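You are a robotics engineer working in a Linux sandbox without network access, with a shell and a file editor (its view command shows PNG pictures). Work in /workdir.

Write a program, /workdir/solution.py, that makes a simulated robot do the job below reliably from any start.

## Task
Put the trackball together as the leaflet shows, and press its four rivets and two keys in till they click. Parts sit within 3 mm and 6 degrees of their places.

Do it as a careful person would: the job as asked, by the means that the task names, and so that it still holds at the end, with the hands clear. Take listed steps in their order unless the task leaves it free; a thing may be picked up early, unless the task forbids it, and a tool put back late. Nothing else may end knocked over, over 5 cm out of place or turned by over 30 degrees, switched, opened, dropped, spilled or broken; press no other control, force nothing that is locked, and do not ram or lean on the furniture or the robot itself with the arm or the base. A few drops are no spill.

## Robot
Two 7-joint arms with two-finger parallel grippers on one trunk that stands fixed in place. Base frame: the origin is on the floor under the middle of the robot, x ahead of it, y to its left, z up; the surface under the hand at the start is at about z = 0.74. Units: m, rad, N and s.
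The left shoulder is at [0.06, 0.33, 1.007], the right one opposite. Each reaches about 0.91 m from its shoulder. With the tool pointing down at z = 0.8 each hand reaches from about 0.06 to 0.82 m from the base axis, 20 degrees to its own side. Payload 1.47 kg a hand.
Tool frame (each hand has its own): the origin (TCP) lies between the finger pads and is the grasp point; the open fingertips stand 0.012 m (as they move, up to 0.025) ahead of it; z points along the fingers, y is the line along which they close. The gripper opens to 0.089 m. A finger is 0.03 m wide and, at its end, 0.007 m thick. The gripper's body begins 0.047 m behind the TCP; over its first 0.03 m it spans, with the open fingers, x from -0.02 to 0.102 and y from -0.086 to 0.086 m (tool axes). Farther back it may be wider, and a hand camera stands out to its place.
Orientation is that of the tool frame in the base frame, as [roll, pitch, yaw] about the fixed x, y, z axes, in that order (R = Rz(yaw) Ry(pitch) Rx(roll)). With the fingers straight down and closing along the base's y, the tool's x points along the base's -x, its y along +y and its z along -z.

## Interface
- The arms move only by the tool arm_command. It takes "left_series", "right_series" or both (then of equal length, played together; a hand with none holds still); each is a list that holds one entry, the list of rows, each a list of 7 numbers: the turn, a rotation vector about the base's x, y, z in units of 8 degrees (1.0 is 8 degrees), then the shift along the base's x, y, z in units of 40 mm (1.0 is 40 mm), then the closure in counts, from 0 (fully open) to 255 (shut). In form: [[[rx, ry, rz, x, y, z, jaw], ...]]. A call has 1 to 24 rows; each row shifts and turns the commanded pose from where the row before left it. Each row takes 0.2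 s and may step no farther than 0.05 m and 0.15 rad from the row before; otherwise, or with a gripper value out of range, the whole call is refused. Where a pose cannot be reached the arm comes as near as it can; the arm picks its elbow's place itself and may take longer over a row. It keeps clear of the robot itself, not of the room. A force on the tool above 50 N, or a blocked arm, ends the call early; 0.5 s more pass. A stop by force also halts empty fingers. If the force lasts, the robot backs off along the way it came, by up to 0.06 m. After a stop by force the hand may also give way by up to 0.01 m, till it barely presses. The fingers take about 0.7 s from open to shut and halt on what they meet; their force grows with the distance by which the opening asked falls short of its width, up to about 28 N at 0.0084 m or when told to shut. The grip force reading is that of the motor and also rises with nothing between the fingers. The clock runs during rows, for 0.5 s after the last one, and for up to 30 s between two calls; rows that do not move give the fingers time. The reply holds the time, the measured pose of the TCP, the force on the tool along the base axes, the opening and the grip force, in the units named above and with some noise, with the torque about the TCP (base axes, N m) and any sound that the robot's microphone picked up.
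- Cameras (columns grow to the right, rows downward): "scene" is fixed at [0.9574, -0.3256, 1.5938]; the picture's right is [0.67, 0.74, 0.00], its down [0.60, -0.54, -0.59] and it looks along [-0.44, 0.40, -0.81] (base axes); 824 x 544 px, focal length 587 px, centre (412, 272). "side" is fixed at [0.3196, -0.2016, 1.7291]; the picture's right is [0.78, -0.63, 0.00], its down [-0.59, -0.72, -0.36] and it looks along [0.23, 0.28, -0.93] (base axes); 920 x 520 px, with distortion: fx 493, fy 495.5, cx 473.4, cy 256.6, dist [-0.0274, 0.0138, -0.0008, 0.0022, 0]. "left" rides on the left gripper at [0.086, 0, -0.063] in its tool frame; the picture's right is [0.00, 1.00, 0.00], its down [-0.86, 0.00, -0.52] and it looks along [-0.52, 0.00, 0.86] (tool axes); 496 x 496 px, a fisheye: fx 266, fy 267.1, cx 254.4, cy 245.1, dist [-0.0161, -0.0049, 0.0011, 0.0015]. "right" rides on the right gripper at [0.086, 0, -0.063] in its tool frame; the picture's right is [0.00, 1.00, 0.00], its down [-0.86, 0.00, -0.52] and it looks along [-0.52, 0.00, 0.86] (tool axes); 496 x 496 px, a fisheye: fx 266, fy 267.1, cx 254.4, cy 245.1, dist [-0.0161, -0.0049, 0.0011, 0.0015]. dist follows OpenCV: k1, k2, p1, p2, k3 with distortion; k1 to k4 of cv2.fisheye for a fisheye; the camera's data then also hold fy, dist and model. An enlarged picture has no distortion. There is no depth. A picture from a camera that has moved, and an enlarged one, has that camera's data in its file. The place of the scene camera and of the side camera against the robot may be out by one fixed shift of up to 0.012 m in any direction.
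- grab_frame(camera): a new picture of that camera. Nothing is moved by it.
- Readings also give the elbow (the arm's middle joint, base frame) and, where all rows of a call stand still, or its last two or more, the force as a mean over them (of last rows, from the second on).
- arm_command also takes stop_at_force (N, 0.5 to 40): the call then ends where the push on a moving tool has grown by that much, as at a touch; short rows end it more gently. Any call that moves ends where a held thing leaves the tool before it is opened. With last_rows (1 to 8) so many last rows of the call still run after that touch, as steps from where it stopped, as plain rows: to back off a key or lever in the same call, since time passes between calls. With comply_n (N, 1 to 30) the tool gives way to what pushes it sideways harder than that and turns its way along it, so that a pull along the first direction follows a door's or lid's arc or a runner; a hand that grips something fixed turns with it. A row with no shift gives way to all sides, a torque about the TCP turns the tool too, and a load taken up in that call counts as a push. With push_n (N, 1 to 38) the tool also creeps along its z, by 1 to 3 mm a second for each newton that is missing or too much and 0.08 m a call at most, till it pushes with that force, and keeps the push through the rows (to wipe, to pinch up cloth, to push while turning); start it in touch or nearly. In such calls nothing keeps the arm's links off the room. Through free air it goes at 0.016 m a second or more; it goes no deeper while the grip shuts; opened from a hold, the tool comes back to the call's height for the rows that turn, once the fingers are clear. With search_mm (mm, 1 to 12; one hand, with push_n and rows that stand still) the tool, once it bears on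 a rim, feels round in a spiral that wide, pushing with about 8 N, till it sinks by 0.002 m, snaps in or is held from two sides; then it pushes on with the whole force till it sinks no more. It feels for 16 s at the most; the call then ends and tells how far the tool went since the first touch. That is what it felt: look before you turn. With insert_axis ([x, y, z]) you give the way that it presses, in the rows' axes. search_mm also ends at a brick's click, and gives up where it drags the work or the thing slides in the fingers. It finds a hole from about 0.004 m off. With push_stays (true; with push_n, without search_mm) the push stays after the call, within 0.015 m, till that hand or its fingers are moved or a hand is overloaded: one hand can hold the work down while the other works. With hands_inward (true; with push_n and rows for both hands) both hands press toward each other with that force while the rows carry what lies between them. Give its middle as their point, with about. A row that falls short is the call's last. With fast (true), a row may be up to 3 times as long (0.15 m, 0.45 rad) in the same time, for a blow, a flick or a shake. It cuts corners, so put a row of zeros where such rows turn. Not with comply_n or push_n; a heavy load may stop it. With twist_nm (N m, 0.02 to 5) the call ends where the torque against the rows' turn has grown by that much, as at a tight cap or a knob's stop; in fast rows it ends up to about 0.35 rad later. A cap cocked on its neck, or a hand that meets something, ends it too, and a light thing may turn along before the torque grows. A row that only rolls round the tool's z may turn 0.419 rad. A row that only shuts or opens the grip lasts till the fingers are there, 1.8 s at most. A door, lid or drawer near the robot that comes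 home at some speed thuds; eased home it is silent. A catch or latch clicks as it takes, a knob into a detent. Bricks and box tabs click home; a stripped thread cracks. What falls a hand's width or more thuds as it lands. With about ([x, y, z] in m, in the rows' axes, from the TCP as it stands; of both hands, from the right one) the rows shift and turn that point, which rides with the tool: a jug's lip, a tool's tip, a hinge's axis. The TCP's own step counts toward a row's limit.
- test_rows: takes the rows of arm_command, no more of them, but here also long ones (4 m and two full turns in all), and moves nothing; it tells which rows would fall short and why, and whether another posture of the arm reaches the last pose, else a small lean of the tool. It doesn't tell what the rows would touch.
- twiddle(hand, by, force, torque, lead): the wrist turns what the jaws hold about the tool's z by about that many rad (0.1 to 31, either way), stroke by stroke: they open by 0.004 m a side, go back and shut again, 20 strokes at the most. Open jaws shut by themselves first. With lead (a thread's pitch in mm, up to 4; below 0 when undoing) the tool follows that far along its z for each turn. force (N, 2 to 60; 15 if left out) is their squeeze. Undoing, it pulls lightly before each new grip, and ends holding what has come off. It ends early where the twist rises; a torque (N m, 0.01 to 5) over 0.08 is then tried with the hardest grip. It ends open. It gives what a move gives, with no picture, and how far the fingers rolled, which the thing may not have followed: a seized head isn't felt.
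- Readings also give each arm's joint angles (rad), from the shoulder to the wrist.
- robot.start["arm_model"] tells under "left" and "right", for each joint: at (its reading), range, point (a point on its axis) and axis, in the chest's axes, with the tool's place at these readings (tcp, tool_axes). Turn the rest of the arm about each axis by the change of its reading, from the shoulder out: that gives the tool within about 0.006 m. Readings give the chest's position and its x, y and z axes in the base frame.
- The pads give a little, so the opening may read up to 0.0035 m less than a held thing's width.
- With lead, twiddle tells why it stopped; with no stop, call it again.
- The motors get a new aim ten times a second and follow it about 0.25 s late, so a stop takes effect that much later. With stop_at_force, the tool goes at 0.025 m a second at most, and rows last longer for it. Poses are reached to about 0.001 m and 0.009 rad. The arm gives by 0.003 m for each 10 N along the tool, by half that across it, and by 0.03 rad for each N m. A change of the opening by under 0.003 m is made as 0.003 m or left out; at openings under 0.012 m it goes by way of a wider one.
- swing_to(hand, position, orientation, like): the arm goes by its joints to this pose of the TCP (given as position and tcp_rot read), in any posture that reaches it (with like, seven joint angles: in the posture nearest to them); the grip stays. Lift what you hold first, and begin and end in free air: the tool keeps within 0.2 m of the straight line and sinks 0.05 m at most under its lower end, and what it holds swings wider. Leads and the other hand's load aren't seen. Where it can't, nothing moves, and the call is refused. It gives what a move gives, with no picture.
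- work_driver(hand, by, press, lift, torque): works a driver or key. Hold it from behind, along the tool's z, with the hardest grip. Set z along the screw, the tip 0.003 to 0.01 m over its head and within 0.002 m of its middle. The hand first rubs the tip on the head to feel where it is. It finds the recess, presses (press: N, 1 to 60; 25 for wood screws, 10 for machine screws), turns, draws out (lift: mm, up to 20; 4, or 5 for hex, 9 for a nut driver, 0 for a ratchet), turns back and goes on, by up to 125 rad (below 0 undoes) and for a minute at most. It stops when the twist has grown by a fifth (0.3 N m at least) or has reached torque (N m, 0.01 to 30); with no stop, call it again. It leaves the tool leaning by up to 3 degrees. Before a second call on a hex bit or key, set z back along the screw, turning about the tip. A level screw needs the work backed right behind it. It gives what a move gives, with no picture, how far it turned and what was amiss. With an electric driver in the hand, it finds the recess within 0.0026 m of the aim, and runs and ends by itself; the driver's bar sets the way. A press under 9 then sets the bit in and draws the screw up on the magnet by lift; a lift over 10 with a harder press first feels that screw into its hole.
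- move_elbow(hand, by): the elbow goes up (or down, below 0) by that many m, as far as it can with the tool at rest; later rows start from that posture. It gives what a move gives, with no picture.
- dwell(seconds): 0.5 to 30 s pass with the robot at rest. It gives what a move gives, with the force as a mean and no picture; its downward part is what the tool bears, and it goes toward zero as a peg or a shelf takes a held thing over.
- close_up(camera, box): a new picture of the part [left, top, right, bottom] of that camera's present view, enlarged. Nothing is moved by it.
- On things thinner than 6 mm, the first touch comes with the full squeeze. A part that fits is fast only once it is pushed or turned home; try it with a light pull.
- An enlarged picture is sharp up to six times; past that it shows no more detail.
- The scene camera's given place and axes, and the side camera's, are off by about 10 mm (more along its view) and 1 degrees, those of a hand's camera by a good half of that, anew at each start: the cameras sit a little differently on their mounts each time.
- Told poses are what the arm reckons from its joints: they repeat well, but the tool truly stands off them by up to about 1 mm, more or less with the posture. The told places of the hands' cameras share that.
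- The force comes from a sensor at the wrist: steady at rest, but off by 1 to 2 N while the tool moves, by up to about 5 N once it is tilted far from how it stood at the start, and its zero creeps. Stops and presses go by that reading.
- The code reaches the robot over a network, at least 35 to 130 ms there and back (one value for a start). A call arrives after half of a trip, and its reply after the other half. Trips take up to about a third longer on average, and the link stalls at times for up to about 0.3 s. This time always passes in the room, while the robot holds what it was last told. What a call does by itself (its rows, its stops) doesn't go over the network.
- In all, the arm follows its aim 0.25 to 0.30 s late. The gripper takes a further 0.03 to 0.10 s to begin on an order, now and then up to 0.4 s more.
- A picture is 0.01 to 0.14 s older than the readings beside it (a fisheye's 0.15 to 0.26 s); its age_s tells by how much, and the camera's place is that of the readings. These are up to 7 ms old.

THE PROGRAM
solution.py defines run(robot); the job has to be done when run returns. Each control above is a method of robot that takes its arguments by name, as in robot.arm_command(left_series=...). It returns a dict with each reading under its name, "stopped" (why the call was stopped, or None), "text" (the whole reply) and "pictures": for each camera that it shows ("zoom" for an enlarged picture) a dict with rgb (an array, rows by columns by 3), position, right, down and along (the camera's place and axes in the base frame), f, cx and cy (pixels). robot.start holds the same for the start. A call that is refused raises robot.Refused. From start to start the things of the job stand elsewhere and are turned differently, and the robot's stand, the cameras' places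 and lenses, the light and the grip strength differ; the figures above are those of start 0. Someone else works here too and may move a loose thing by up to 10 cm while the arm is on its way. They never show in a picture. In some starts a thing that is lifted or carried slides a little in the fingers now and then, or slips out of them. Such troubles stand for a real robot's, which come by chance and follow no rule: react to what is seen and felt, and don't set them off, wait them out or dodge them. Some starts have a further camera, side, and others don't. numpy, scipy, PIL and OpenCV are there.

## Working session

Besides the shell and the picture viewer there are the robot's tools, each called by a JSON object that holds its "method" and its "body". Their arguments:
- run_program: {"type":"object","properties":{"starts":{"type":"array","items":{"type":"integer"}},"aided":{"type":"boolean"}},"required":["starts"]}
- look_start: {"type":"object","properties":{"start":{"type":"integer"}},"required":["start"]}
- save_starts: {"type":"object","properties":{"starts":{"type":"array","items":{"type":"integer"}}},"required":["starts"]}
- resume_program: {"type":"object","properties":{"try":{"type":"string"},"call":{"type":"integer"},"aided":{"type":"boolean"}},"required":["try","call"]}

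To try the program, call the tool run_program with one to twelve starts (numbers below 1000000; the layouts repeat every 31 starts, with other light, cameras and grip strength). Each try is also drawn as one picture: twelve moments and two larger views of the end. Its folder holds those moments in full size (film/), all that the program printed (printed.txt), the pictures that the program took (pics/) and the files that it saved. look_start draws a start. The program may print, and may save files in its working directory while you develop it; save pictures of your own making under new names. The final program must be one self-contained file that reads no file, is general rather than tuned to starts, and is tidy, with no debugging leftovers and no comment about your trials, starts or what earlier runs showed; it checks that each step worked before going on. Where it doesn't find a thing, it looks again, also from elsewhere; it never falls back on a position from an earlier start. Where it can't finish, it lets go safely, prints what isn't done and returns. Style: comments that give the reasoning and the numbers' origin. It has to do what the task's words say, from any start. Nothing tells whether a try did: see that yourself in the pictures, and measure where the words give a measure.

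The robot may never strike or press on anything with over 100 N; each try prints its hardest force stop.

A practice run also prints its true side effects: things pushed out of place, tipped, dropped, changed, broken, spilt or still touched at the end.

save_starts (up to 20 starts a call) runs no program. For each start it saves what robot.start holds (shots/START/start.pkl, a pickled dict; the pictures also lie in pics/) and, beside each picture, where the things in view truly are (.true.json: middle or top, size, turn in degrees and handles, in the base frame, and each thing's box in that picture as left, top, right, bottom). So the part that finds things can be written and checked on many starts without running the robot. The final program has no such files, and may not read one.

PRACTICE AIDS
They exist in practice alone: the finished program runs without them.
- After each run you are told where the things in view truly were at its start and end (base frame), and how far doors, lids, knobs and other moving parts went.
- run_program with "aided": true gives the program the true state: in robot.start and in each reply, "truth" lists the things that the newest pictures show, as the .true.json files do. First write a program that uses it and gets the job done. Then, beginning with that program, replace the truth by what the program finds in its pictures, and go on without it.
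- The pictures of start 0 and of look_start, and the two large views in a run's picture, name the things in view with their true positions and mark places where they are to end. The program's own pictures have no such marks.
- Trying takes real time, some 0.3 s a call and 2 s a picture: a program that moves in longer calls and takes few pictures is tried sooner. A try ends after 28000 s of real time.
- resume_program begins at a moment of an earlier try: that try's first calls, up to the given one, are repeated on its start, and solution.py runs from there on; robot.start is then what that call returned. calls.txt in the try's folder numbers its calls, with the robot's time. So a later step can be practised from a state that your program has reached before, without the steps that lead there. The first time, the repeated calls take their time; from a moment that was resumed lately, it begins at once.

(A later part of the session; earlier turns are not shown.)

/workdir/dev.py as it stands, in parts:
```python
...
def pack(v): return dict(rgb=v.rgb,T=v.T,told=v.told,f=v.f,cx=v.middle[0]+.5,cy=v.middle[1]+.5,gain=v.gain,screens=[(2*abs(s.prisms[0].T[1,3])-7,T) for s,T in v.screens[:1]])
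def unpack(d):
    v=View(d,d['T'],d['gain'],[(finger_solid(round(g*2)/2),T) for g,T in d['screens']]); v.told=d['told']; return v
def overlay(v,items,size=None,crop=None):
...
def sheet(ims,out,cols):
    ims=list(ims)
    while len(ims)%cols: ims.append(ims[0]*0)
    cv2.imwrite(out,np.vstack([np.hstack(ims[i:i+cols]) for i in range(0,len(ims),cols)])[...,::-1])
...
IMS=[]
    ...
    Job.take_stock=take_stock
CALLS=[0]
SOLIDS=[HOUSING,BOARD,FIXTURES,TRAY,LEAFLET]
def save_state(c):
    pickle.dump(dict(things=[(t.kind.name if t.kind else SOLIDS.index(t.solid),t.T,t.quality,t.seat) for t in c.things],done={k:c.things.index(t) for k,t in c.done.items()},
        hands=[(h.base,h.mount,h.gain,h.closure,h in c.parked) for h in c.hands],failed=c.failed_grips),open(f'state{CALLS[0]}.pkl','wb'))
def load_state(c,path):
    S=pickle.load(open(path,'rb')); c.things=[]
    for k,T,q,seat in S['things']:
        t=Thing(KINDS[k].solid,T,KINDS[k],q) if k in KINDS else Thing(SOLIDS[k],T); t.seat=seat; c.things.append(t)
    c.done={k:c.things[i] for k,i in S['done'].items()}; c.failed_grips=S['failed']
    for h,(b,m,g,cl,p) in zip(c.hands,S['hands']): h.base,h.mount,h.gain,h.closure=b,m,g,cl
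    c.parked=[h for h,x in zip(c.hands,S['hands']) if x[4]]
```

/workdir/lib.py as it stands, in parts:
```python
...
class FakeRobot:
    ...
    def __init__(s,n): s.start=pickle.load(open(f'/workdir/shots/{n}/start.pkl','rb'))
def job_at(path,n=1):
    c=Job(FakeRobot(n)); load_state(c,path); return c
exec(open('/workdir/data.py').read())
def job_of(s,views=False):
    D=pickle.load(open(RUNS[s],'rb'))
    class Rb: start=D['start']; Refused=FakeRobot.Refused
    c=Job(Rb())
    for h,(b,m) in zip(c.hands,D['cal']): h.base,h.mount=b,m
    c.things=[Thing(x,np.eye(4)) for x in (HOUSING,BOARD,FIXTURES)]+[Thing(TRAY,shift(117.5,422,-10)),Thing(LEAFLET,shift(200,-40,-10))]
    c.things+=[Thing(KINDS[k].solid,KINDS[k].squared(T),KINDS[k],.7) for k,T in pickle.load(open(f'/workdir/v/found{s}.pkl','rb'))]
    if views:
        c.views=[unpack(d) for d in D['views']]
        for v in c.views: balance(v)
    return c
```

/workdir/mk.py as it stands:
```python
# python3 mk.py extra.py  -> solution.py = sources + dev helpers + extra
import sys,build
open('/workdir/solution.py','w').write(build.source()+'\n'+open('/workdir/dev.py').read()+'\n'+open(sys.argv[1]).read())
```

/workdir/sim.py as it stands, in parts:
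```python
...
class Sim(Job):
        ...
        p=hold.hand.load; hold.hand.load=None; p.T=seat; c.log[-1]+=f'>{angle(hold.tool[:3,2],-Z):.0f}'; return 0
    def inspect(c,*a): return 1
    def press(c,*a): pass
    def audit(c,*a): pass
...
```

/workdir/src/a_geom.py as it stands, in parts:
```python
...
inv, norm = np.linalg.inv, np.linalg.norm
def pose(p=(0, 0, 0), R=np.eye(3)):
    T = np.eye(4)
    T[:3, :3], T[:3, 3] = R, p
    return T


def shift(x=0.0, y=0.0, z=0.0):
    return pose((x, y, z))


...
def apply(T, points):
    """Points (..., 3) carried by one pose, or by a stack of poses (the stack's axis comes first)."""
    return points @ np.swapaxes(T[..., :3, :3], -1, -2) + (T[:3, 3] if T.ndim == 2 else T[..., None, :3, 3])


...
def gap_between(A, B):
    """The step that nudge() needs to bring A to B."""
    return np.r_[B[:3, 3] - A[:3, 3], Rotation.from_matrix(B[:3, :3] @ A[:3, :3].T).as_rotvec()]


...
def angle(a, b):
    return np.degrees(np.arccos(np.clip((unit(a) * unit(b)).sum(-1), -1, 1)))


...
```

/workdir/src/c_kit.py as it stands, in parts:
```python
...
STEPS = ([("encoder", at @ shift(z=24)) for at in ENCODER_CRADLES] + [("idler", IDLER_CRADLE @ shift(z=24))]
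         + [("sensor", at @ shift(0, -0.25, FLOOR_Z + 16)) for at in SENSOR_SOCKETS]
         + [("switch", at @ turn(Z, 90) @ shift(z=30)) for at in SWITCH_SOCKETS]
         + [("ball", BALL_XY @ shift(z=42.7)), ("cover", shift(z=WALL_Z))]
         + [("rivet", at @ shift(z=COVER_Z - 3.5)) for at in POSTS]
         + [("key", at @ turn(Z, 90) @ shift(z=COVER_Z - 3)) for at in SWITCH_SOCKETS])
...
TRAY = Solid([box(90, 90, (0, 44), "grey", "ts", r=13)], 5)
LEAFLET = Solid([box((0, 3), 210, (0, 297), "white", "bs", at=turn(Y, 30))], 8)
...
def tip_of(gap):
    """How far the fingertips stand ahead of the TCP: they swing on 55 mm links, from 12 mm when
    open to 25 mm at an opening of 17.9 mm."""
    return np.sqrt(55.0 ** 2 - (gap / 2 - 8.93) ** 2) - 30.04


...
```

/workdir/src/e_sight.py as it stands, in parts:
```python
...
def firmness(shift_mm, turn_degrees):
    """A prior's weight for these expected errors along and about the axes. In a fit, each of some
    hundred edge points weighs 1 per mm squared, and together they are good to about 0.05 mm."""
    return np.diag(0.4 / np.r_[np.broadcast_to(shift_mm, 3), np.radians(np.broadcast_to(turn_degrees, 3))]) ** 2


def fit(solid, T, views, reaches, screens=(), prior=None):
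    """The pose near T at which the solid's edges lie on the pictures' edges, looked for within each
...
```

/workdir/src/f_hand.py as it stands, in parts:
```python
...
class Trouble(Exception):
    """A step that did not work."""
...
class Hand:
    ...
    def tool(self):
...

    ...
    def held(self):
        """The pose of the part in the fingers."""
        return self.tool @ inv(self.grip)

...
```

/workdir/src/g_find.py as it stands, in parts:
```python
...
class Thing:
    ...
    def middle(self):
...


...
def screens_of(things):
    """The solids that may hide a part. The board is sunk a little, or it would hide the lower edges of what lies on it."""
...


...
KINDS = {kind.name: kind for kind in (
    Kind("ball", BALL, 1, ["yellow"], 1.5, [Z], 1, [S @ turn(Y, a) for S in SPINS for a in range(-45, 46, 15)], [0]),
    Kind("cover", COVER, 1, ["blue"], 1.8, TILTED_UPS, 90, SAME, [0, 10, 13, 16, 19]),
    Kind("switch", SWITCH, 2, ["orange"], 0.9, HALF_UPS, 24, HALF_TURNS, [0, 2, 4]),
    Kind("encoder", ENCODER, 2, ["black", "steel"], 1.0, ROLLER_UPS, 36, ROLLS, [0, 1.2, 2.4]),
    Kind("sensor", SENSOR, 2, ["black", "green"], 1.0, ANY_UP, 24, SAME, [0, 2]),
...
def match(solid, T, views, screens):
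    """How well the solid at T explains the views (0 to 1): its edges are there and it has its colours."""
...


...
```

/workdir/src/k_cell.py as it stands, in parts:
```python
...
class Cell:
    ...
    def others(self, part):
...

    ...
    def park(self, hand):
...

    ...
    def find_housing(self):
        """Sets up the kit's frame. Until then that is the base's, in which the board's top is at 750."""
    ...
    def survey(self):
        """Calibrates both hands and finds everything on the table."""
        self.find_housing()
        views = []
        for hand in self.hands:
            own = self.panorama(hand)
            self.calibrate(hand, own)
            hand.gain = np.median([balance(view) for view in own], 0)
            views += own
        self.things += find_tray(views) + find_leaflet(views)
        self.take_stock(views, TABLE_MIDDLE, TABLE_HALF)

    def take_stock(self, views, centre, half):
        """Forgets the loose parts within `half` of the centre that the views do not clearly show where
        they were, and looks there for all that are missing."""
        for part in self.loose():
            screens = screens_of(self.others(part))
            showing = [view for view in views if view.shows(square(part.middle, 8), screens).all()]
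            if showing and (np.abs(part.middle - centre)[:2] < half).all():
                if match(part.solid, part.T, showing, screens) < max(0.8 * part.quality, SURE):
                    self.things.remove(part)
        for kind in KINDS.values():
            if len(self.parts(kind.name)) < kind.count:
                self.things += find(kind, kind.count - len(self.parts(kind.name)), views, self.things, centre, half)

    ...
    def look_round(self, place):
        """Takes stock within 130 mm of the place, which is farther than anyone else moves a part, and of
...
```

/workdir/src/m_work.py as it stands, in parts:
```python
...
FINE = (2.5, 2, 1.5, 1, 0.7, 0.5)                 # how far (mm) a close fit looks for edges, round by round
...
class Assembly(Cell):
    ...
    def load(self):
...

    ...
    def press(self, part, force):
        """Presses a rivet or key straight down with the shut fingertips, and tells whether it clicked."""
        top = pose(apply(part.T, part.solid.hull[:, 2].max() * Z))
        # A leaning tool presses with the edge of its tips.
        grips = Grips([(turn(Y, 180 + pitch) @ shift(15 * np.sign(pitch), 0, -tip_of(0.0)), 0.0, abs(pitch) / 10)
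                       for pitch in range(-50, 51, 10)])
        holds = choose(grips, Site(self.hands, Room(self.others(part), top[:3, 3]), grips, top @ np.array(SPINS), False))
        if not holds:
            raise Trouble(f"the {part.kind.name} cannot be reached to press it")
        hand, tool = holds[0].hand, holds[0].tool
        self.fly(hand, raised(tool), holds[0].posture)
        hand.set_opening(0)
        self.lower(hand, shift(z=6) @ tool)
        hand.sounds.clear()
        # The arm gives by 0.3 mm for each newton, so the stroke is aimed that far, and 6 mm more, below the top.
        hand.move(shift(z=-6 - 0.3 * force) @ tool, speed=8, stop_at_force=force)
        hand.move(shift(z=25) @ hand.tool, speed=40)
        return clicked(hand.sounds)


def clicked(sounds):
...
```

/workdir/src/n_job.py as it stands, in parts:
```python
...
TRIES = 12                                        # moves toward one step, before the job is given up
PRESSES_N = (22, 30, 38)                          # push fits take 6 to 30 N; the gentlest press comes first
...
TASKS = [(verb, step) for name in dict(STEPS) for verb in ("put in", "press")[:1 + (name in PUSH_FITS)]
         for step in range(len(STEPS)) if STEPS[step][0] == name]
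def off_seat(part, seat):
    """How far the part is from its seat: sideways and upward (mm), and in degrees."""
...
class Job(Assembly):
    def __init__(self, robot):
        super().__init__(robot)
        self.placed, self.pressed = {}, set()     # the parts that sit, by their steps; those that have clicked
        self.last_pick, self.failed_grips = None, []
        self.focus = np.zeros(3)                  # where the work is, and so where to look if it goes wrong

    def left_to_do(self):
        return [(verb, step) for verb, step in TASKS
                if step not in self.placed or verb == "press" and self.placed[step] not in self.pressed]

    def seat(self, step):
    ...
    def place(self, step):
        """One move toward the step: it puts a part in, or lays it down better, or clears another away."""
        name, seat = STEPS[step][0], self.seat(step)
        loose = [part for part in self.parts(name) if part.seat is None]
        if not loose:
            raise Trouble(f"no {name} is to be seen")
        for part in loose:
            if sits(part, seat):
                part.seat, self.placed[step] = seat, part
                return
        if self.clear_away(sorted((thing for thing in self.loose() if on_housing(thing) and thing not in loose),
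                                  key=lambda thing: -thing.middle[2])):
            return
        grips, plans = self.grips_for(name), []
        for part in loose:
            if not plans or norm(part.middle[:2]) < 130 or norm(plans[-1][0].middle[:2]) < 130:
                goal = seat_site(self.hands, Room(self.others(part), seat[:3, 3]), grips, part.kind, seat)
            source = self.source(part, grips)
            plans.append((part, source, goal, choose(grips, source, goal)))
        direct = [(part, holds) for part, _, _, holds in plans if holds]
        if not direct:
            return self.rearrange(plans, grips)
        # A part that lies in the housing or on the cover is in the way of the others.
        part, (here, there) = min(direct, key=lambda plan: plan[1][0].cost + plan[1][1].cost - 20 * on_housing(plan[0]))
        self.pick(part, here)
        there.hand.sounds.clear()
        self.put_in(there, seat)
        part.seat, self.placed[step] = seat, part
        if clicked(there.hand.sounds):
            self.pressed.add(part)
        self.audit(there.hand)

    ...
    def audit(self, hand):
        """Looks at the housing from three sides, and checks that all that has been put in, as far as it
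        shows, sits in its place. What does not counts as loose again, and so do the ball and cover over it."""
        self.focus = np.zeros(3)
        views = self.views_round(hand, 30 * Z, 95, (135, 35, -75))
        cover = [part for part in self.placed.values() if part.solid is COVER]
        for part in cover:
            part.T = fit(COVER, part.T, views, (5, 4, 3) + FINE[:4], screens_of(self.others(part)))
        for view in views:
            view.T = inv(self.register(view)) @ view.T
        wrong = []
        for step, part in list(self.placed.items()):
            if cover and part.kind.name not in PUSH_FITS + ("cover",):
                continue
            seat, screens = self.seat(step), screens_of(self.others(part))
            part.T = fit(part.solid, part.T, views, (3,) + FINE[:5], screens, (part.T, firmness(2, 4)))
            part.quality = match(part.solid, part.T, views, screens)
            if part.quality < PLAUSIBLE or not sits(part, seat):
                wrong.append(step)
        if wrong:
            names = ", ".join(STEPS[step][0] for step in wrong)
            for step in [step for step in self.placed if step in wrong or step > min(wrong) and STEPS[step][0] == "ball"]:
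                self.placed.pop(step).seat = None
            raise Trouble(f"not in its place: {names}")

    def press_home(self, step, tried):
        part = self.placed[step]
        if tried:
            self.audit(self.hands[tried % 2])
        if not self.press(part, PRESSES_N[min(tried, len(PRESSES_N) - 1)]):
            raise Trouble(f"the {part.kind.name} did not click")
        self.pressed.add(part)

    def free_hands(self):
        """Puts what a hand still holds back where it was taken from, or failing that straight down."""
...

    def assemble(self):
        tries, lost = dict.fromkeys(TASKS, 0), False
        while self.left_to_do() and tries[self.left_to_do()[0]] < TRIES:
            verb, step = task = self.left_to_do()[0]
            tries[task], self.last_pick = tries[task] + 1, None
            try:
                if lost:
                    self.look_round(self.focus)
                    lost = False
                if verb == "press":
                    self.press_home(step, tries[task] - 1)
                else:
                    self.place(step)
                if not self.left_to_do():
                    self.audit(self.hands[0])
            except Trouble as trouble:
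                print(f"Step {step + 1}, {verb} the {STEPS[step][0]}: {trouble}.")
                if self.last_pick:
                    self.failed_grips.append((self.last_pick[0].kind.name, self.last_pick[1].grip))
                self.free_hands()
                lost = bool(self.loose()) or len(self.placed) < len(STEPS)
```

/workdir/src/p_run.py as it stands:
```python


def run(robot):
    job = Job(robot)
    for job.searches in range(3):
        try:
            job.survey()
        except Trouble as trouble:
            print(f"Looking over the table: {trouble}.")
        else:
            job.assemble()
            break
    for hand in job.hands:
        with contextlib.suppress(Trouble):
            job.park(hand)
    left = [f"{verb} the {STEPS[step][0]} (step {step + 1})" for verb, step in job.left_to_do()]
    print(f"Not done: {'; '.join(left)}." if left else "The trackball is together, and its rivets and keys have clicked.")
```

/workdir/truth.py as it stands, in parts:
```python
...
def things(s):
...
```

```bash
cd /workdir; python3 - <<'E'
p='src/n_job.py'; s=open(p).read()
s=s.replace('''        self.placed, self.pressed = {}, set()     # the parts that sit, by their steps; those that have clicked
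''','''        self.placed, self.pressed = {}, set()     # the parts that sit, by their steps; the steps pressed home
        self.heard = {}                           # by steps, the sounds since the part was put in
''')
s=s.replace('''        return [(verb, step) for verb, step in TASKS
                if step not in self.placed or verb == "press" and self.placed[step] not in self.pressed]
''','''        return [(verb, step) for verb, step in TASKS if step not in (self.pressed if verb == "press" else self.placed)]
''')
s=s.replace('''        if not loose:
            raise Trouble(f"no {name} is to be seen")
        for part''','''        for part''')
s=s.replace('''            return
        grips, plans =''','''            return
        if not loose:
            raise Trouble(f"no {name} is to be seen")
        grips, plans =''')
s=s.replace('''        if clicked(there.hand.sounds):
            self.pressed.add(part)
''','''        self.heard[step] = list(there.hand.sounds)
''')
s=s.replace('''                self.placed.pop(step).seat = None
''','''                self.placed.pop(step).seat = None
                self.pressed.discard(step)
''')
s=s.replace('''        if not self.press(part, PRESSES_N[min(tried, len(PRESSES_N) - 1)]):
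            raise Trouble(f"the {part.kind.name} did not click")
        self.pressed.add(part)
''','''        self.heard[step] = self.heard.get(step, []) + self.press(part, PRESSES_N[min(tried, len(PRESSES_N) - 1)])
        if not any(word in sound for sound in self.heard[step] for word in ("snap", "click")):
            raise Trouble(f"the {part.kind.name} did not click")
        self.pressed.add(step)
''')
s=s.replace("What does not counts as loose again, and so do the ball and cover over it.","What does not counts as loose again, and so does the ball over it.")
i=s.index('    def assemble')
s=s[:i]+'''    def recover(self):
        if self.last_pick:
            self.failed_grips.append((self.last_pick[0].kind.name, self.last_pick[1].grip))
        self.free_hands()
        self.look_round(self.focus)

    def assemble(self):
        tries, amiss = dict.fromkeys(TASKS, 0), False
        while self.left_to_do() and tries[self.left_to_do()[0]] < TRIES:
            verb, step = task = self.left_to_do()[0]
            tries[task] += 1
            try:
                if amiss:
                    self.recover()
                amiss, self.last_pick = False, None
                if verb == "press":
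                    self.press_home(step, tries[task] - 1)
                else:
                    self.place(step)
                if not self.left_to_do():
                    self.audit(self.hands[0])
            except Trouble as trouble:
                print(f"Step {step + 1}, {verb} the {STEPS[step][0]}: {trouble}.")
                amiss = True
'''
open(p,'w').write(s)
p='src/m_work.py'; s=open(p).read()
s=s.replace("and tells whether it clicked.","and returns what was heard.")
s=s[:s.index("        return clicked(hand.sounds)")]+"        return list(hand.sounds)\n"
open(p,'w').write(s)
p='src/k_cell.py'; s=open(p).read()
s=s.replace('''        self.find_housing()
        views = []''','''        if not self.things:
            self.find_housing()
        views = []''')
open(p,'w').write(s)
open('src/p_run.py','w').write('''

def run(robot):
    job = Job(robot)
    while job.searches < 3:
        try:
            job.survey()
        except Trouble as trouble:
            print(f"Looking over the table: {trouble}.")
            job.searches += 1
        else:
            job.assemble()
            break
    with contextlib.suppress(Trouble):
        job.free_hands()
    for hand in job.hands:
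        with contextlib.suppress(Trouble):
            job.park(hand)
    left = [f"{verb} the {STEPS[step][0]} (step {step + 1})" for verb, step in job.left_to_do()]
    print(f"Not done: {'; '.join(left)}." if left else "The trackball is together, and its rivets and keys have clicked.")
''')
s=open('dev.py').read()
i=s.index('IMS=[]'); j=s.index('CALLS=[0]')
s=s[:i]+'''IMS=[]
def jpack(v):
    d=pack(v); d['rgb']=cv2.imencode('.jpg',v.rgb,[1,97,cv2.IMWRITE_JPEG_SAMPLING_FACTOR,cv2.IMWRITE_JPEG_SAMPLING_FACTOR_444])[1]; return d
def junpack(d):
    d=dict(d); d['rgb']=cv2.imdecode(d['rgb'],1); return unpack(d)
def state_of(c):
    return dict(things=[(t.kind.name if t.kind else SOLIDS.index(t.solid),t.T,t.quality,t.seat) for t in c.things],done={k:c.things.index(t) for k,t in c.placed.items()},
        hands=[(h.base,h.mount,h.gain,h.closure,h in c.parked) for h in c.hands],failed=list(c.failed_grips),pressed=set(c.pressed),heard=dict(c.heard),
        loads=[(c.things.index(h.load) if h.load in c.things else None,h.grip,h.width) for h in c.hands],readings=dict(c.hands[0].readings,arm_model=None,pictures=None,text=None))
def record(tag,c,**d):
    with open('rec.pkl','ab') as f: pickle.dump(dict(tag=tag,call=CALLS[0],state=state_of(c),**d),f)
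def trace():
    """wraps the sources with prints, pictures and records"""
    import resource
    play,look=Hand.play,Hand.look
    def r1(a): return np.round(a,1).tolist()
    def play2(h,rows,**o):
        r=play(h,rows,**o)
        if r['stopped'] or 'search_mm' in o:
            st=(r['stopped'] or '').split('): ')[-1]; st='FORCE' if 'changed by as much' in st else st[:70]
            print(f"    [{CALLS[0]}]",'search' if 'search_mm' in o else o.get('stop_at_force',''),st,'tip',r1(apply(h.tool,tip_of(h.gap)*Z)),'gap',round(h.gap,1))
        return r
    Hand.play=play2
    def wrap(name,after,before=None):
        f=getattr(Job,name)
        def g(c,*a,**k):
            pre=before(c,*a) if before else None
            try: r=f(c,*a,**k)
            except Trouble as e: r=e
            after(c,r,pre,*a)
            if isinstance(r,Trouble): raise r
            return r
        setattr(Job,name,g)
    def shot(v,items):
        im=overlay(v,items,300); im=cv2.copyMakeBorder(im[:300],0,max(300-len(im),0),0,0,0); n=N[0]; N[0]+=1
        cv2.putText(im,str(n),(3,18),0,.6,(0,255,0),2)
        if n%20==0: IMS.clear()
        IMS.append(im); sheet(IMS,f'steps{n//20}.jpg',5); return n
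    N=[0]; LAST=[]
    def look2(h,*a):
        h.last=look(h,*a); LAST.append(h.last); del LAST[:-4]; return h.last
    Hand.look=look2
    def grip_after(c,r,pre,h,v):
        record('grip',c,view=jpack(v),side=h.side,pre=pre)
        print('  held',r1(gap_between(inv(pre),inv(h.grip))*[1,1,1,57,57,57]),round(match(h.load.solid,h.held,[v],()),2),'pic',shot(v,[(h.load.solid,h.held)]))
    wrap('measure_grip',grip_after,lambda c,h,v:h.grip.copy())
    def took(c,r,pre,part,hold):
        h=hold.hand; T=fit(part.solid,part.T,[h.last],FINE[:5],screens_of(c.others(part)),(part.T,firmness(0.5,1.5)))
        record('take',c,view=jpack(h.last),side=h.side,part=(part.kind.name,part.T),tool=hold.tool)
        print('  took',part.kind.name,r1(part.middle),h.side,round(hold.width,1),'gap',round(h.gap,1),'lean',round(angle(hold.tool[:3,2],-Z)),'cost',round(hold.cost,1),'match',round(match(part.solid,T,[h.last],screens_of(c.others(part))),2),'of',round(part.quality,2),'off',r1(T[:3,3]-part.T[:3,3]),'pic',shot(h.last,[(part.solid,T)]),r or '')
    wrap('take',took)
    def audited(c,r,pre,h):
        record('audit',c,views=[jpack(v) for v in LAST[-3:]],pre=pre[1]); cov=8 in pre[0]
        print('  audit',' '.join(f"{k}:{p.quality:.2f}/{o[0]:.1f},{o[1]:.1f},{o[2]:.0f}" for k,p in pre[0].items() if not(cov and k<8) for o in [off_seat(p,c.seat(k))]),'pic',shot(LAST[-2],[(p.solid,p.T) for k,p in pre[0].items() if not(cov and k<8)]))
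    wrap('audit',audited,lambda c,h:(dict(c.placed),state_of(c)))
    def announce(c,step,*a):
        print('==',step,STEPS[step][0],*a,'t',round(c.hands[0].readings['time_s']),'call',CALLS[0],'cpu',round(time.process_time()),'MB',resource.getrusage(0).ru_maxrss//1024,flush=True); record('step',c,step=step)
    wrap('place',lambda *a:0,announce); wrap('press_home',lambda *a:0,announce)
    call0=Hand.call
    def call(h,*a,**k):
        try: r=call0(h,*a,**k)
        except Refusal as e: print('    REFUSED',str(e)[:200]); raise
        finally: CALLS[0]+=1
        if r.get('heard'): print(f'    [{CALLS[0]}] HEARD',r['heard'],'tip',r1(apply(h.tool,tip_of(h.gap)*Z)))
        return r
    Hand.call=call
    wrap('feel_in',lambda c,r,pre,h,target: print('  feel',r,'off',r1((h.tool-target)[:3,3]),'part at',r1(h.held[:3,3]),'lean',round(angle(target[:3,2],-Z))))
    wrap('lay_down',lambda c,r,pre,hold: print('  laid down',r1(hold.pose[:3,3]),'lean',round(angle(hold.tool[:3,2],-Z)),r or ''))
    def stocked(c,r,pre,views,centre,half):
        print('  stock',len(views),'gone',[t.kind.name for t in pre[0] if t not in c.things],'new',' '.join(f"{t.kind.name[:3]}{t.middle.round().astype(int).tolist()}{t.quality:.2f}/{angle(t.T[:3,2],Z):.0f}".replace(' ','') for t in c.things if t not in pre[0]),flush=True)
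        record('stock',c,views=[jpack(v) for v in views],pre=pre[1],centre=centre,half=half)
    wrap('take_stock',stocked,lambda c,*a:(list(c.things),state_of(c)))
'''+s[j:]
i=s.index('def save_state')
s=s[:i]+'''def load_state(c,S):
    c.things=[]
    for k,T,q,seat in S['things']:
        t=Thing(KINDS[k].solid,T,KINDS[k],q) if k in KINDS else Thing(SOLIDS[k],T); t.seat=seat; c.things.append(t)
    c.placed={k:c.things[i] for k,i in S['done'].items()}; c.failed_grips=S['failed']; c.pressed=S['pressed']; c.heard=S['heard']
    for h,(b,m,g,cl,p),(i,grip,w) in zip(c.hands,S['hands'],S['loads']): h.base,h.mount,h.gain,h.closure,h.load,h.grip,h.width=b,m,g,cl,(None if i is None else c.things[i]),grip,w
    c.parked=[h for h,x in zip(c.hands,S['hands']) if x[4]]
def records(run):
    with open(f'/workdir/runs/{run}/rec.pkl','rb') as f:
        while True:
            try: yield pickle.load(f)
            except EOFError: return
'''
open('dev.py','w').write(s)
s=open('lib.py').read()
s=s.replace('''def job_at(path,n=1):
    c=Job(FakeRobot(n)); load_state(c,path); return c''','''def job_at(S,n=1):
    c=Job(FakeRobot(n)); load_state(c,S); c.hands[0].readings.update({k:v for k,v in S['readings'].items() if v is not None}); return c''')
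s=s.replace("[Thing(TRAY,shift(117.5,422,-10)),Thing(LEAFLET,shift(200,-40,-10))]","[Thing(x,T) for x,T in zip((TRAY,LEAFLET),pickle.load(open(f'/workdir/v/furn{s}.pkl','rb')))]")
open('lib.py','w').write(s)
s=open('sim.py').read()
s=s.replace("def press(c,*a): pass","def press(c,*a): return ['snap']").replace("c.done","c.placed").replace("    def inspect(c,*a): return 1\n","")
open('sim.py','w').write(s)
open('full.py','w').write("trace()\n")
E
df -h /workdir | tail -1; du -sh runs; (python3 sim.py 0 17 26 5 > /tmp/a.txt 2>&1 &) ; python3 t8.py 9 3 2>&1 | tail -5; sleep 150; cat /tmp/a.txt
```

```text
/dev/vda        252G  4.6G   77G   6% /
3.0G	runs
9  ball(1s) 0.86 cover(2s) 0.87 switch(2s) 0.71 0.69 encoder(4s) 0.74 0.69 sensor(3s) 0.76 0.72 rivet(3s) 0.86 0.85 0.84 0.83 idler(4s) 0.75 key(3s) 0.69 0.68
3  ball(1s) 0.81 cover(1s) 0.87 switch(2s) 0.75 0.72 encoder(4s) 0.77 0.70 sensor(3s) 0.77 0.76 rivet(2s) 0.78 0.77 0.76 0.71 idler(2s) 0.72 key(8s) 0.66 0.58
17 OK 20 93s sen:r22/28>REST riv:r14/61>10 riv:r14/30>REST riv:r14/33>40 riv:r14/20>REST riv:r14/63>10 riv:r6/30>REST riv:r14/20>REST riv:r14/63>10 
26 OK 18 85s sen:l22/3>REST sen:r22/42>REST riv:r14/58>30 riv:l14/59>30 riv:r14/49>40 riv:r22/0>REST riv:l14/60>30 
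```

```bash
cd /workdir; sleep 20; cat /tmp/a.txt | cut -c1-60; python3 mk.py full.py; python3 -c "import solution"
```

```text
17 OK 20 93s sen:r22/28>REST riv:r14/61>10 riv:r14/30>REST r
26 OK 18 85s sen:l22/3>REST sen:r22/42>REST riv:r14/58>30 ri
```

{"method": "run_program", "body": {"starts": [31,32,33,34,35,36,37,38,39,40,41,42]}}

```text
start 31: the program ran to its end; ended at 1452 s after 900 calls; force stops 0; side effects: none; picture: runs/026_start31/film.png
truly, at the start (base frame, m): encoder roller middle [0.609, 0.23, 0.76], turned 129.0 degrees; encoder roller middle [0.496, 0.08, 0.76], turned 46.0 degrees; idler roller middle [0.402, 0.176, 0.748], turned -35.0 degrees; optical sensor middle [0.552, 0.308, 0.766], turned 116.0 degrees; optical sensor middle [0.488, 0.296, 0.766], turned -100.0 degrees; click switch middle [0.408, -0.046, 0.75], turned 105.0 degrees; click switch middle [0.765, 0.273, 0.75], turned -31.0 degrees; yellow ball middle [0.628, 0.115, 0.779], turned 12.0 degrees; trackball cover middle [0.639, -0.18, 0.766], turned 6.0 degrees; push rivet middle [0.505, -0.12, 0.757], turned -86.0 degrees; push rivet middle [0.504, -0.278, 0.757], turned -119.0 degrees; push rivet middle [0.517, -0.325, 0.757], turned -52.0 degrees; push rivet middle [0.483, -0.363, 0.745], turned -111.0 degrees; click key middle [0.602, -0.338, 0.757], turned -139.0 degrees; click key middle [0.528, -0.365, 0.75], turned 11.0 degrees; trackball kit board middle [0.595, -0.01, 0.752], turned -90.0 degrees
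truly, at the end (base frame, m): encoder roller middle [0.625, 0.016, 0.774], turned -180.0 degrees; encoder roller middle [0.658, -0.017, 0.774], turned -90.0 degrees; idler roller middle [0.608, -0.035, 0.774], turned 135.0 degrees; optical sensor middle [0.605, 0.032, 0.773], turned -1.0 degrees; optical sensor middle [0.674, -0.037, 0.773], turned -91.0 degrees; click switch middle [0.569, -0.039, 0.78], turned 90.0 degrees; click switch middle [0.569, 0.021, 0.78], turned -90.0 degrees; yellow ball middle [0.628, -0.014, 0.792], turned 118.0 degrees; trackball cover middle [0.621, -0.01, 0.79], turned -90.0 degrees; push rivet middle [0.681, 0.054, 0.804], turned 169.0 degrees; push rivet middle [0.681, -0.072, 0.804], turned -64.0 degrees; push rivet middle [0.559, 0.053, 0.804], turned 168.0 degrees; push rivet middle [0.559, -0.073, 0.804], turned -145.0 degrees; click key middle [0.57, 0.02, 0.805], turned 90.0 degrees; click key middle [0.57, -0.04, 0.805], turned 90.0 degrees
 52 
  stock 4 gone [] new riv[-146,-58,6]0.73/72
== 12 rivet t 1164 call 744 cpu 177 MB 469
  took rivet [-146.2, -57.9, 6.4] left 14.0 gap 13.7 lean 12 cost 4.3 match 0.9 of 0.73 off [-0.5, -0.7, -0.2] pic 45 
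  held [0.3, 0.4, 0.8, 0.0, -0.6, 0.0] 0.6 pic 46
    [762] 4.0 FORCE tip [66.8, 61.7, 80.0] gap 13.7
    [763] search  tip [68.2, 63.0, 71.6] gap 13.7
  feel True off [2.0, -0.3, -2.4] part at [60.9, 63.6, 54.0] lean 61
  audit 8:0.89/0.5,0.3,0 9:0.87/0.3,1.3,1 10:0.84/0.6,1.4,1 11:0.74/0.6,1.2,1 12:0.73/0.5,1.4,0 pic 47
== 9 rivet 0 t 1231 call 776 cpu 182 MB 469
    [782] HEARD snap tip [-60.0, -63.0, 66.0]
    [782] 22 FORCE tip [-60.0, -63.0, 66.0] gap 0.0
== 10 rivet 0 t 1247 call 783 cpu 182 MB 469
    [790] HEARD snap tip [-60.3, 63.2, 64.1]
== 11 rivet 0 t 1262 call 791 cpu 183 MB 469
    [798] HEARD snap tip [61.5, -62.3, 65.6]
== 12 rivet 0 t 1276 call 799 cpu 183 MB 469
    [806] HEARD snap tip [62.2, 62.9, 64.1]
== 13 key t 1290 call 807 cpu 183 MB 469
  took key [-92.3, -355.5, -0.7] right 28 gap 28.1 lean 0 cost 1.8 match 0.74 of 0.62 off [-1.7, 2.0, 0.4] pic 48 
  held [-0.7, -1.6, 1.8, 0.1, -0.4, 0.1] 0.77 pic 49
    [826] 4.0 FORCE tip [-49.2, -36.4, 67.0] gap 28.1
    [827] search it sank and bears again, or is held from two sides; the commanded pose tip [-50.9, -38.3, 57.9] gap 28.1
  feel True off [-1.0, -1.2, -3.5] part at [-52.1, -30.7, 56.3] lean 0
  audit 8:0.89/0.9,0.8,0 9:0.86/0.7,0.6,1 10:0.79/0.6,0.5,0 11:0.78/0.5,0.6,0 12:0.61/0.8,1.3,7 13:0.76/0.4,2.7,0 pic 50
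== 14 key t 1346 call 840 cpu 189 MB 469
  took key [-18.0, -329.5, 6.4] right 28 gap 28.5 lean 25 cost 2.2 match 0.79 of 0.62 off [-1.1, -0.3, -1.0] pic 51 
  held [-1.4, -1.5, -0.1, -0.1, 1.2, 0.1] 0.76 pic 52
    [859] 4.0 FORCE tip [-49.8, 20.0, 67.7] gap 28.1
    [860] search it sank and bears again, or is held from two sides; the commanded pose tip [-49.6, 18.6, 58.1] gap 28.1
  feel True off [0.6, -2.0, -3.0] part at [-50.6, 29.2, 57.2] lean 1
  audit 8:0.89/1.6,0.5,0 9:0.88/0.9,0.2,1 10:0.80/0.5,0.1,1 11:0.79/0.6,0.3,0 12:0.61/0.9,1.0,9 13:0.77/0.2,2.3,1 14:0.75/0.1,2.3,1 pic 53
== 13 key 0 t 1401 call 873 cpu 193 MB 469
    [878] HEARD snap tip [-47.9, -30.0, 65.6]
== 14 key 0 t 1414 call 879 cpu 193 MB 469
    [886] HEARD snap tip [-49.2, 29.6, 64.2]
  audit 8:0.89/1.2,0.3,0 9:0.84/0.7,-0.1,0 10:0.82/0.5,0.1,1 11:0.71/0.8,0.1,0 12:0.70/0.7,0.5,0 13:0.74/0.0,1.1,0 14:0.75/0.0,1.2,0 pic 54
The trackball is together, and its rivets and keys have clicked.

start 32: the program ran to its end; ended at 1658 s after 912 calls; force stops 0; side effects: none; picture: runs/026_start32/film.png
truly, at the start (base frame, m): encoder roller middle [0.475, 0.231, 0.76], turned 77.0 degrees; encoder roller middle [0.773, 0.248, 0.75], turned 98.0 degrees; idler roller middle [0.557, 0.091, 0.758], turned -6.0 degrees; optical sensor middle [0.733, 0.032, 0.766], turned 12.0 degrees; optical sensor middle [0.738, -0.046, 0.766], turned -91.0 degrees; click switch middle [0.722, -0.007, 0.76], turned -18.0 degrees; click switch middle [0.551, 0.299, 0.76], turned -150.0 degrees; yellow ball middle [0.499, -0.075, 0.779], turned -82.0 degrees; trackball cover middle [0.667, -0.317, 0.766], turned -56.0 degrees; push rivet middle [0.58, -0.177, 0.757], turned -120.0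 degrees; push rivet middle [0.602, -0.124, 0.757], turned -11.0 degrees; push rivet middle [0.509, -0.144, 0.757], turned 113.0 degrees; push rivet middle [0.521, -0.359, 0.745], turned 81.0 degrees; click key middle [0.664, -0.146, 0.76], turned -121.0 degrees; click key middle [0.504, -0.282, 0.76], turned 141.0 degrees; trackball kit board middle [0.595, -0.01, 0.752], turned -90.0 degrees
truly, at the end (base frame, m): encoder roller middle [0.657, -0.017, 0.774], turned -92.0 degrees; encoder roller middle [0.624, 0.015, 0.774], turned -178.0 degrees; idler roller middle [0.608, -0.034, 0.774], turned -45.0 degrees; optical sensor middle [0.673, -0.036, 0.773], turned -90.0 degrees; optical sensor middle [0.605, 0.031, 0.773], turned 0.0 degrees; click switch middle [0.479, 0.01, 0.756], turned 44.0 degrees; click switch middle [0.569, -0.04, 0.78], turned 90.0 degrees; yellow ball middle [0.499, -0.075, 0.779], turned -82.0 degrees; trackball cover middle [0.667, -0.317, 0.766], turned -56.0 degrees; push rivet middle [0.58, -0.178, 0.757], turned -47.0 degrees; push rivet middle [0.602, -0.123, 0.757], turned 77.0 degrees; push rivet middle [0.51, -0.144, 0.757], turned 37.0 degrees; push rivet middle [0.521, -0.359, 0.745], turned 81.0 degrees; click key middle [0.664, -0.146, 0.76], turned -121.0 degrees; click key middle [0.504, -0.282, 0.76], turned 141.0 degrees
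143.3, 34.8, 6.3] right 20 gap 20.0 lean 44 cost 7.1 match 0.87 of 0.74 off [-0.3, 0.1, -0.3] pic 39 
  held [2.2, -1.3, 1.0, 0.1, 3.6, -0.1] 0.59 pic 40
Step 7, put in the switch: the switch would not go in as it was held.
  laid down [-143.3, 34.8, 6.3] lean 44 
  stock 4 gone [] new swi[-144,34,7]0.73/89
== 6 switch t 1454 call 802 cpu 219 MB 552
  took switch [-143.8, 34.2, 6.7] right 20 gap 20.0 lean 1 cost 1.8 match 0.83 of 0.73 off [0.2, -0.2, -0.6] pic 41 
  laid down [-140.3, 25.4, 6.2] lean 1 
== 6 switch t 1506 call 820 cpu 235 MB 552
  took switch [-140.3, 25.4, 6.2] left 20 gap 20.0 lean 59 cost 6.7 match 0.87 of 0.73 off [1.1, 0.1, -0.1] pic 42 
    REFUSED the left hand's swing_to was refused: it found no way there; nothing moved
    REFUSED the left hand's swing_to was refused: it found no way there; nothing moved
Step 7, put in the switch: the left hand's swing_to was refused: it found no way there; nothing moved.
  laid down [-140.3, 25.4, 6.2] lean 59 
  stock 4 gone [] new swi[-140,22,6]0.76/90
== 6 switch t 1564 call 855 cpu 238 MB 552
  took switch [-140.3, 22.3, 6.1] right 20 gap 20.0 lean 30 cost 4.9 match 0.91 of 0.76 off [0.1, -0.0, -0.3] pic 43 
    REFUSED the right hand's swing_to was refused: it found no way there; nothing moved
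    REFUSED the right hand's swing_to was refused: it found no way there; nothing moved
Step 7, put in the switch: the right hand's swing_to was refused: it found no way there; nothing moved.
    [874] 4.0 FORCE tip [-141.0, 24.4, 11.1] gap 20.0
  laid down [-140.3, 22.3, 6.1] lean 30 
  stock 4 gone [] new swi[-141,22,6]0.73/90
== 6 switch t 1623 call 891 cpu 240 MB 552
  took switch [-141.0, 21.9, 6.3] left 20 gap 20.0 lean 60 cost 7.6 match 0.88 of 0.73 off [0.8, 2.2, -1.1] pic 44 
    REFUSED the left hand's swing_to was refused: it found no way there; nothing moved
    REFUSED the left hand's swing_to was refused: it found no way there; nothing moved
Step 7, put in the switch: the left hand's swing_to was refused: it found no way there; nothing moved.
  laid down [-141.0, 21.9, 6.3] lean 60 
Not done: put in the switch (step 7); put in the ball (step 8); put in the cover (step 9); put in the rivet (step 10); put in the rivet (step 11); put in the rivet (step 12); put in the rivet (step 13); press the rivet (step 10); press the rivet (step 11); press the rivet (step 12); press the rivet (step 13); put in the key (step 14); put in the key (step 15); press the key (step 14); press the key (step 15).

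start 33: the program ran to its end; ended at 1233 s after 722 calls; force stops 0; side effects: none; picture: runs/026_start33/film.png
truly, at the start (base frame, m): encoder roller middle [0.556, 0.131, 0.76], turned -137.0 degrees; encoder roller middle [0.622, 0.11, 0.761], turned 123.0 degrees; idler roller middle [0.474, 0.076, 0.748], turned 69.0 degrees; optical sensor middle [0.549, 0.22, 0.766], turned 97.0 degrees; optical sensor middle [0.551, 0.285, 0.766], turned -175.0 degrees; click switch middle [0.628, 0.249, 0.76], turned -36.0 degrees; click switch middle [0.506, -0.079, 0.76], turned 173.0 degrees; yellow ball middle [0.544, -0.01, 0.779], turned 176.0 degrees; trackball cover middle [0.717, -0.213, 0.766], turned 79.0 degrees; push rivet middle [0.608, -0.327, 0.757], turned 72.0 degrees; push rivet middle [0.529, -0.295, 0.757], turned 31.0 degrees; push rivet middle [0.636, -0.356, 0.746], turned 34.0 degrees; push rivet middle [0.566, -0.366, 0.746], turned 38.0 degrees; click key middle [0.529, -0.154, 0.76], turned -177.0 degrees; click key middle [0.535, -0.25, 0.76], turned -90.0 degrees; trackball kit board middle [0.645, -0.01, 0.752], turned -90.0 degrees
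truly, at the end (base frame, m): encoder roller middle [0.707, -0.017, 0.774], turned -89.0 degrees; encoder roller middle [0.673, 0.015, 0.774], turned -179.0 degrees; idler roller middle [0.657, -0.035, 0.774], turned -44.0 degrees; optical sensor middle [0.653, 0.03, 0.773], turned 1.0 degrees; optical sensor middle [0.723, -0.036, 0.773], turned -88.0 degrees; click switch middle [0.618, 0.019, 0.78], turned -89.0 degrees; click switch middle [0.619, -0.042, 0.78], turned -89.0 degrees; yellow ball middle [0.677, -0.014, 0.792], turned -34.0 degrees; trackball cover middle [0.67, -0.011, 0.79], turned -89.0 degrees; push rivet middle [0.732, -0.072, 0.804], turned 107.0 degrees; push rivet middle [0.729, 0.054, 0.804], turned 142.0 degrees; push rivet middle [0.61, -0.075, 0.804], turned -143.0 degrees; push rivet middle [0.607, 0.051, 0.804], turned 149.0 degrees; click key middle [0.618, 0.018, 0.805], turned -89.0 degrees; click key middle [0.619, -0.042, 0.805], turned -89.0 degrees
3, -1.0] part at [58.9, 64.0, 55.5] lean 60
  audit 8:0.90/0.9,0.3,1 9:0.85/0.7,1.3,1 10:0.84/0.5,1.5,1 11:0.72/0.7,1.2,0 12:0.67/0.8,1.5,1 pic 41
== 9 rivet 0 t 896 call 537 cpu 128 MB 482
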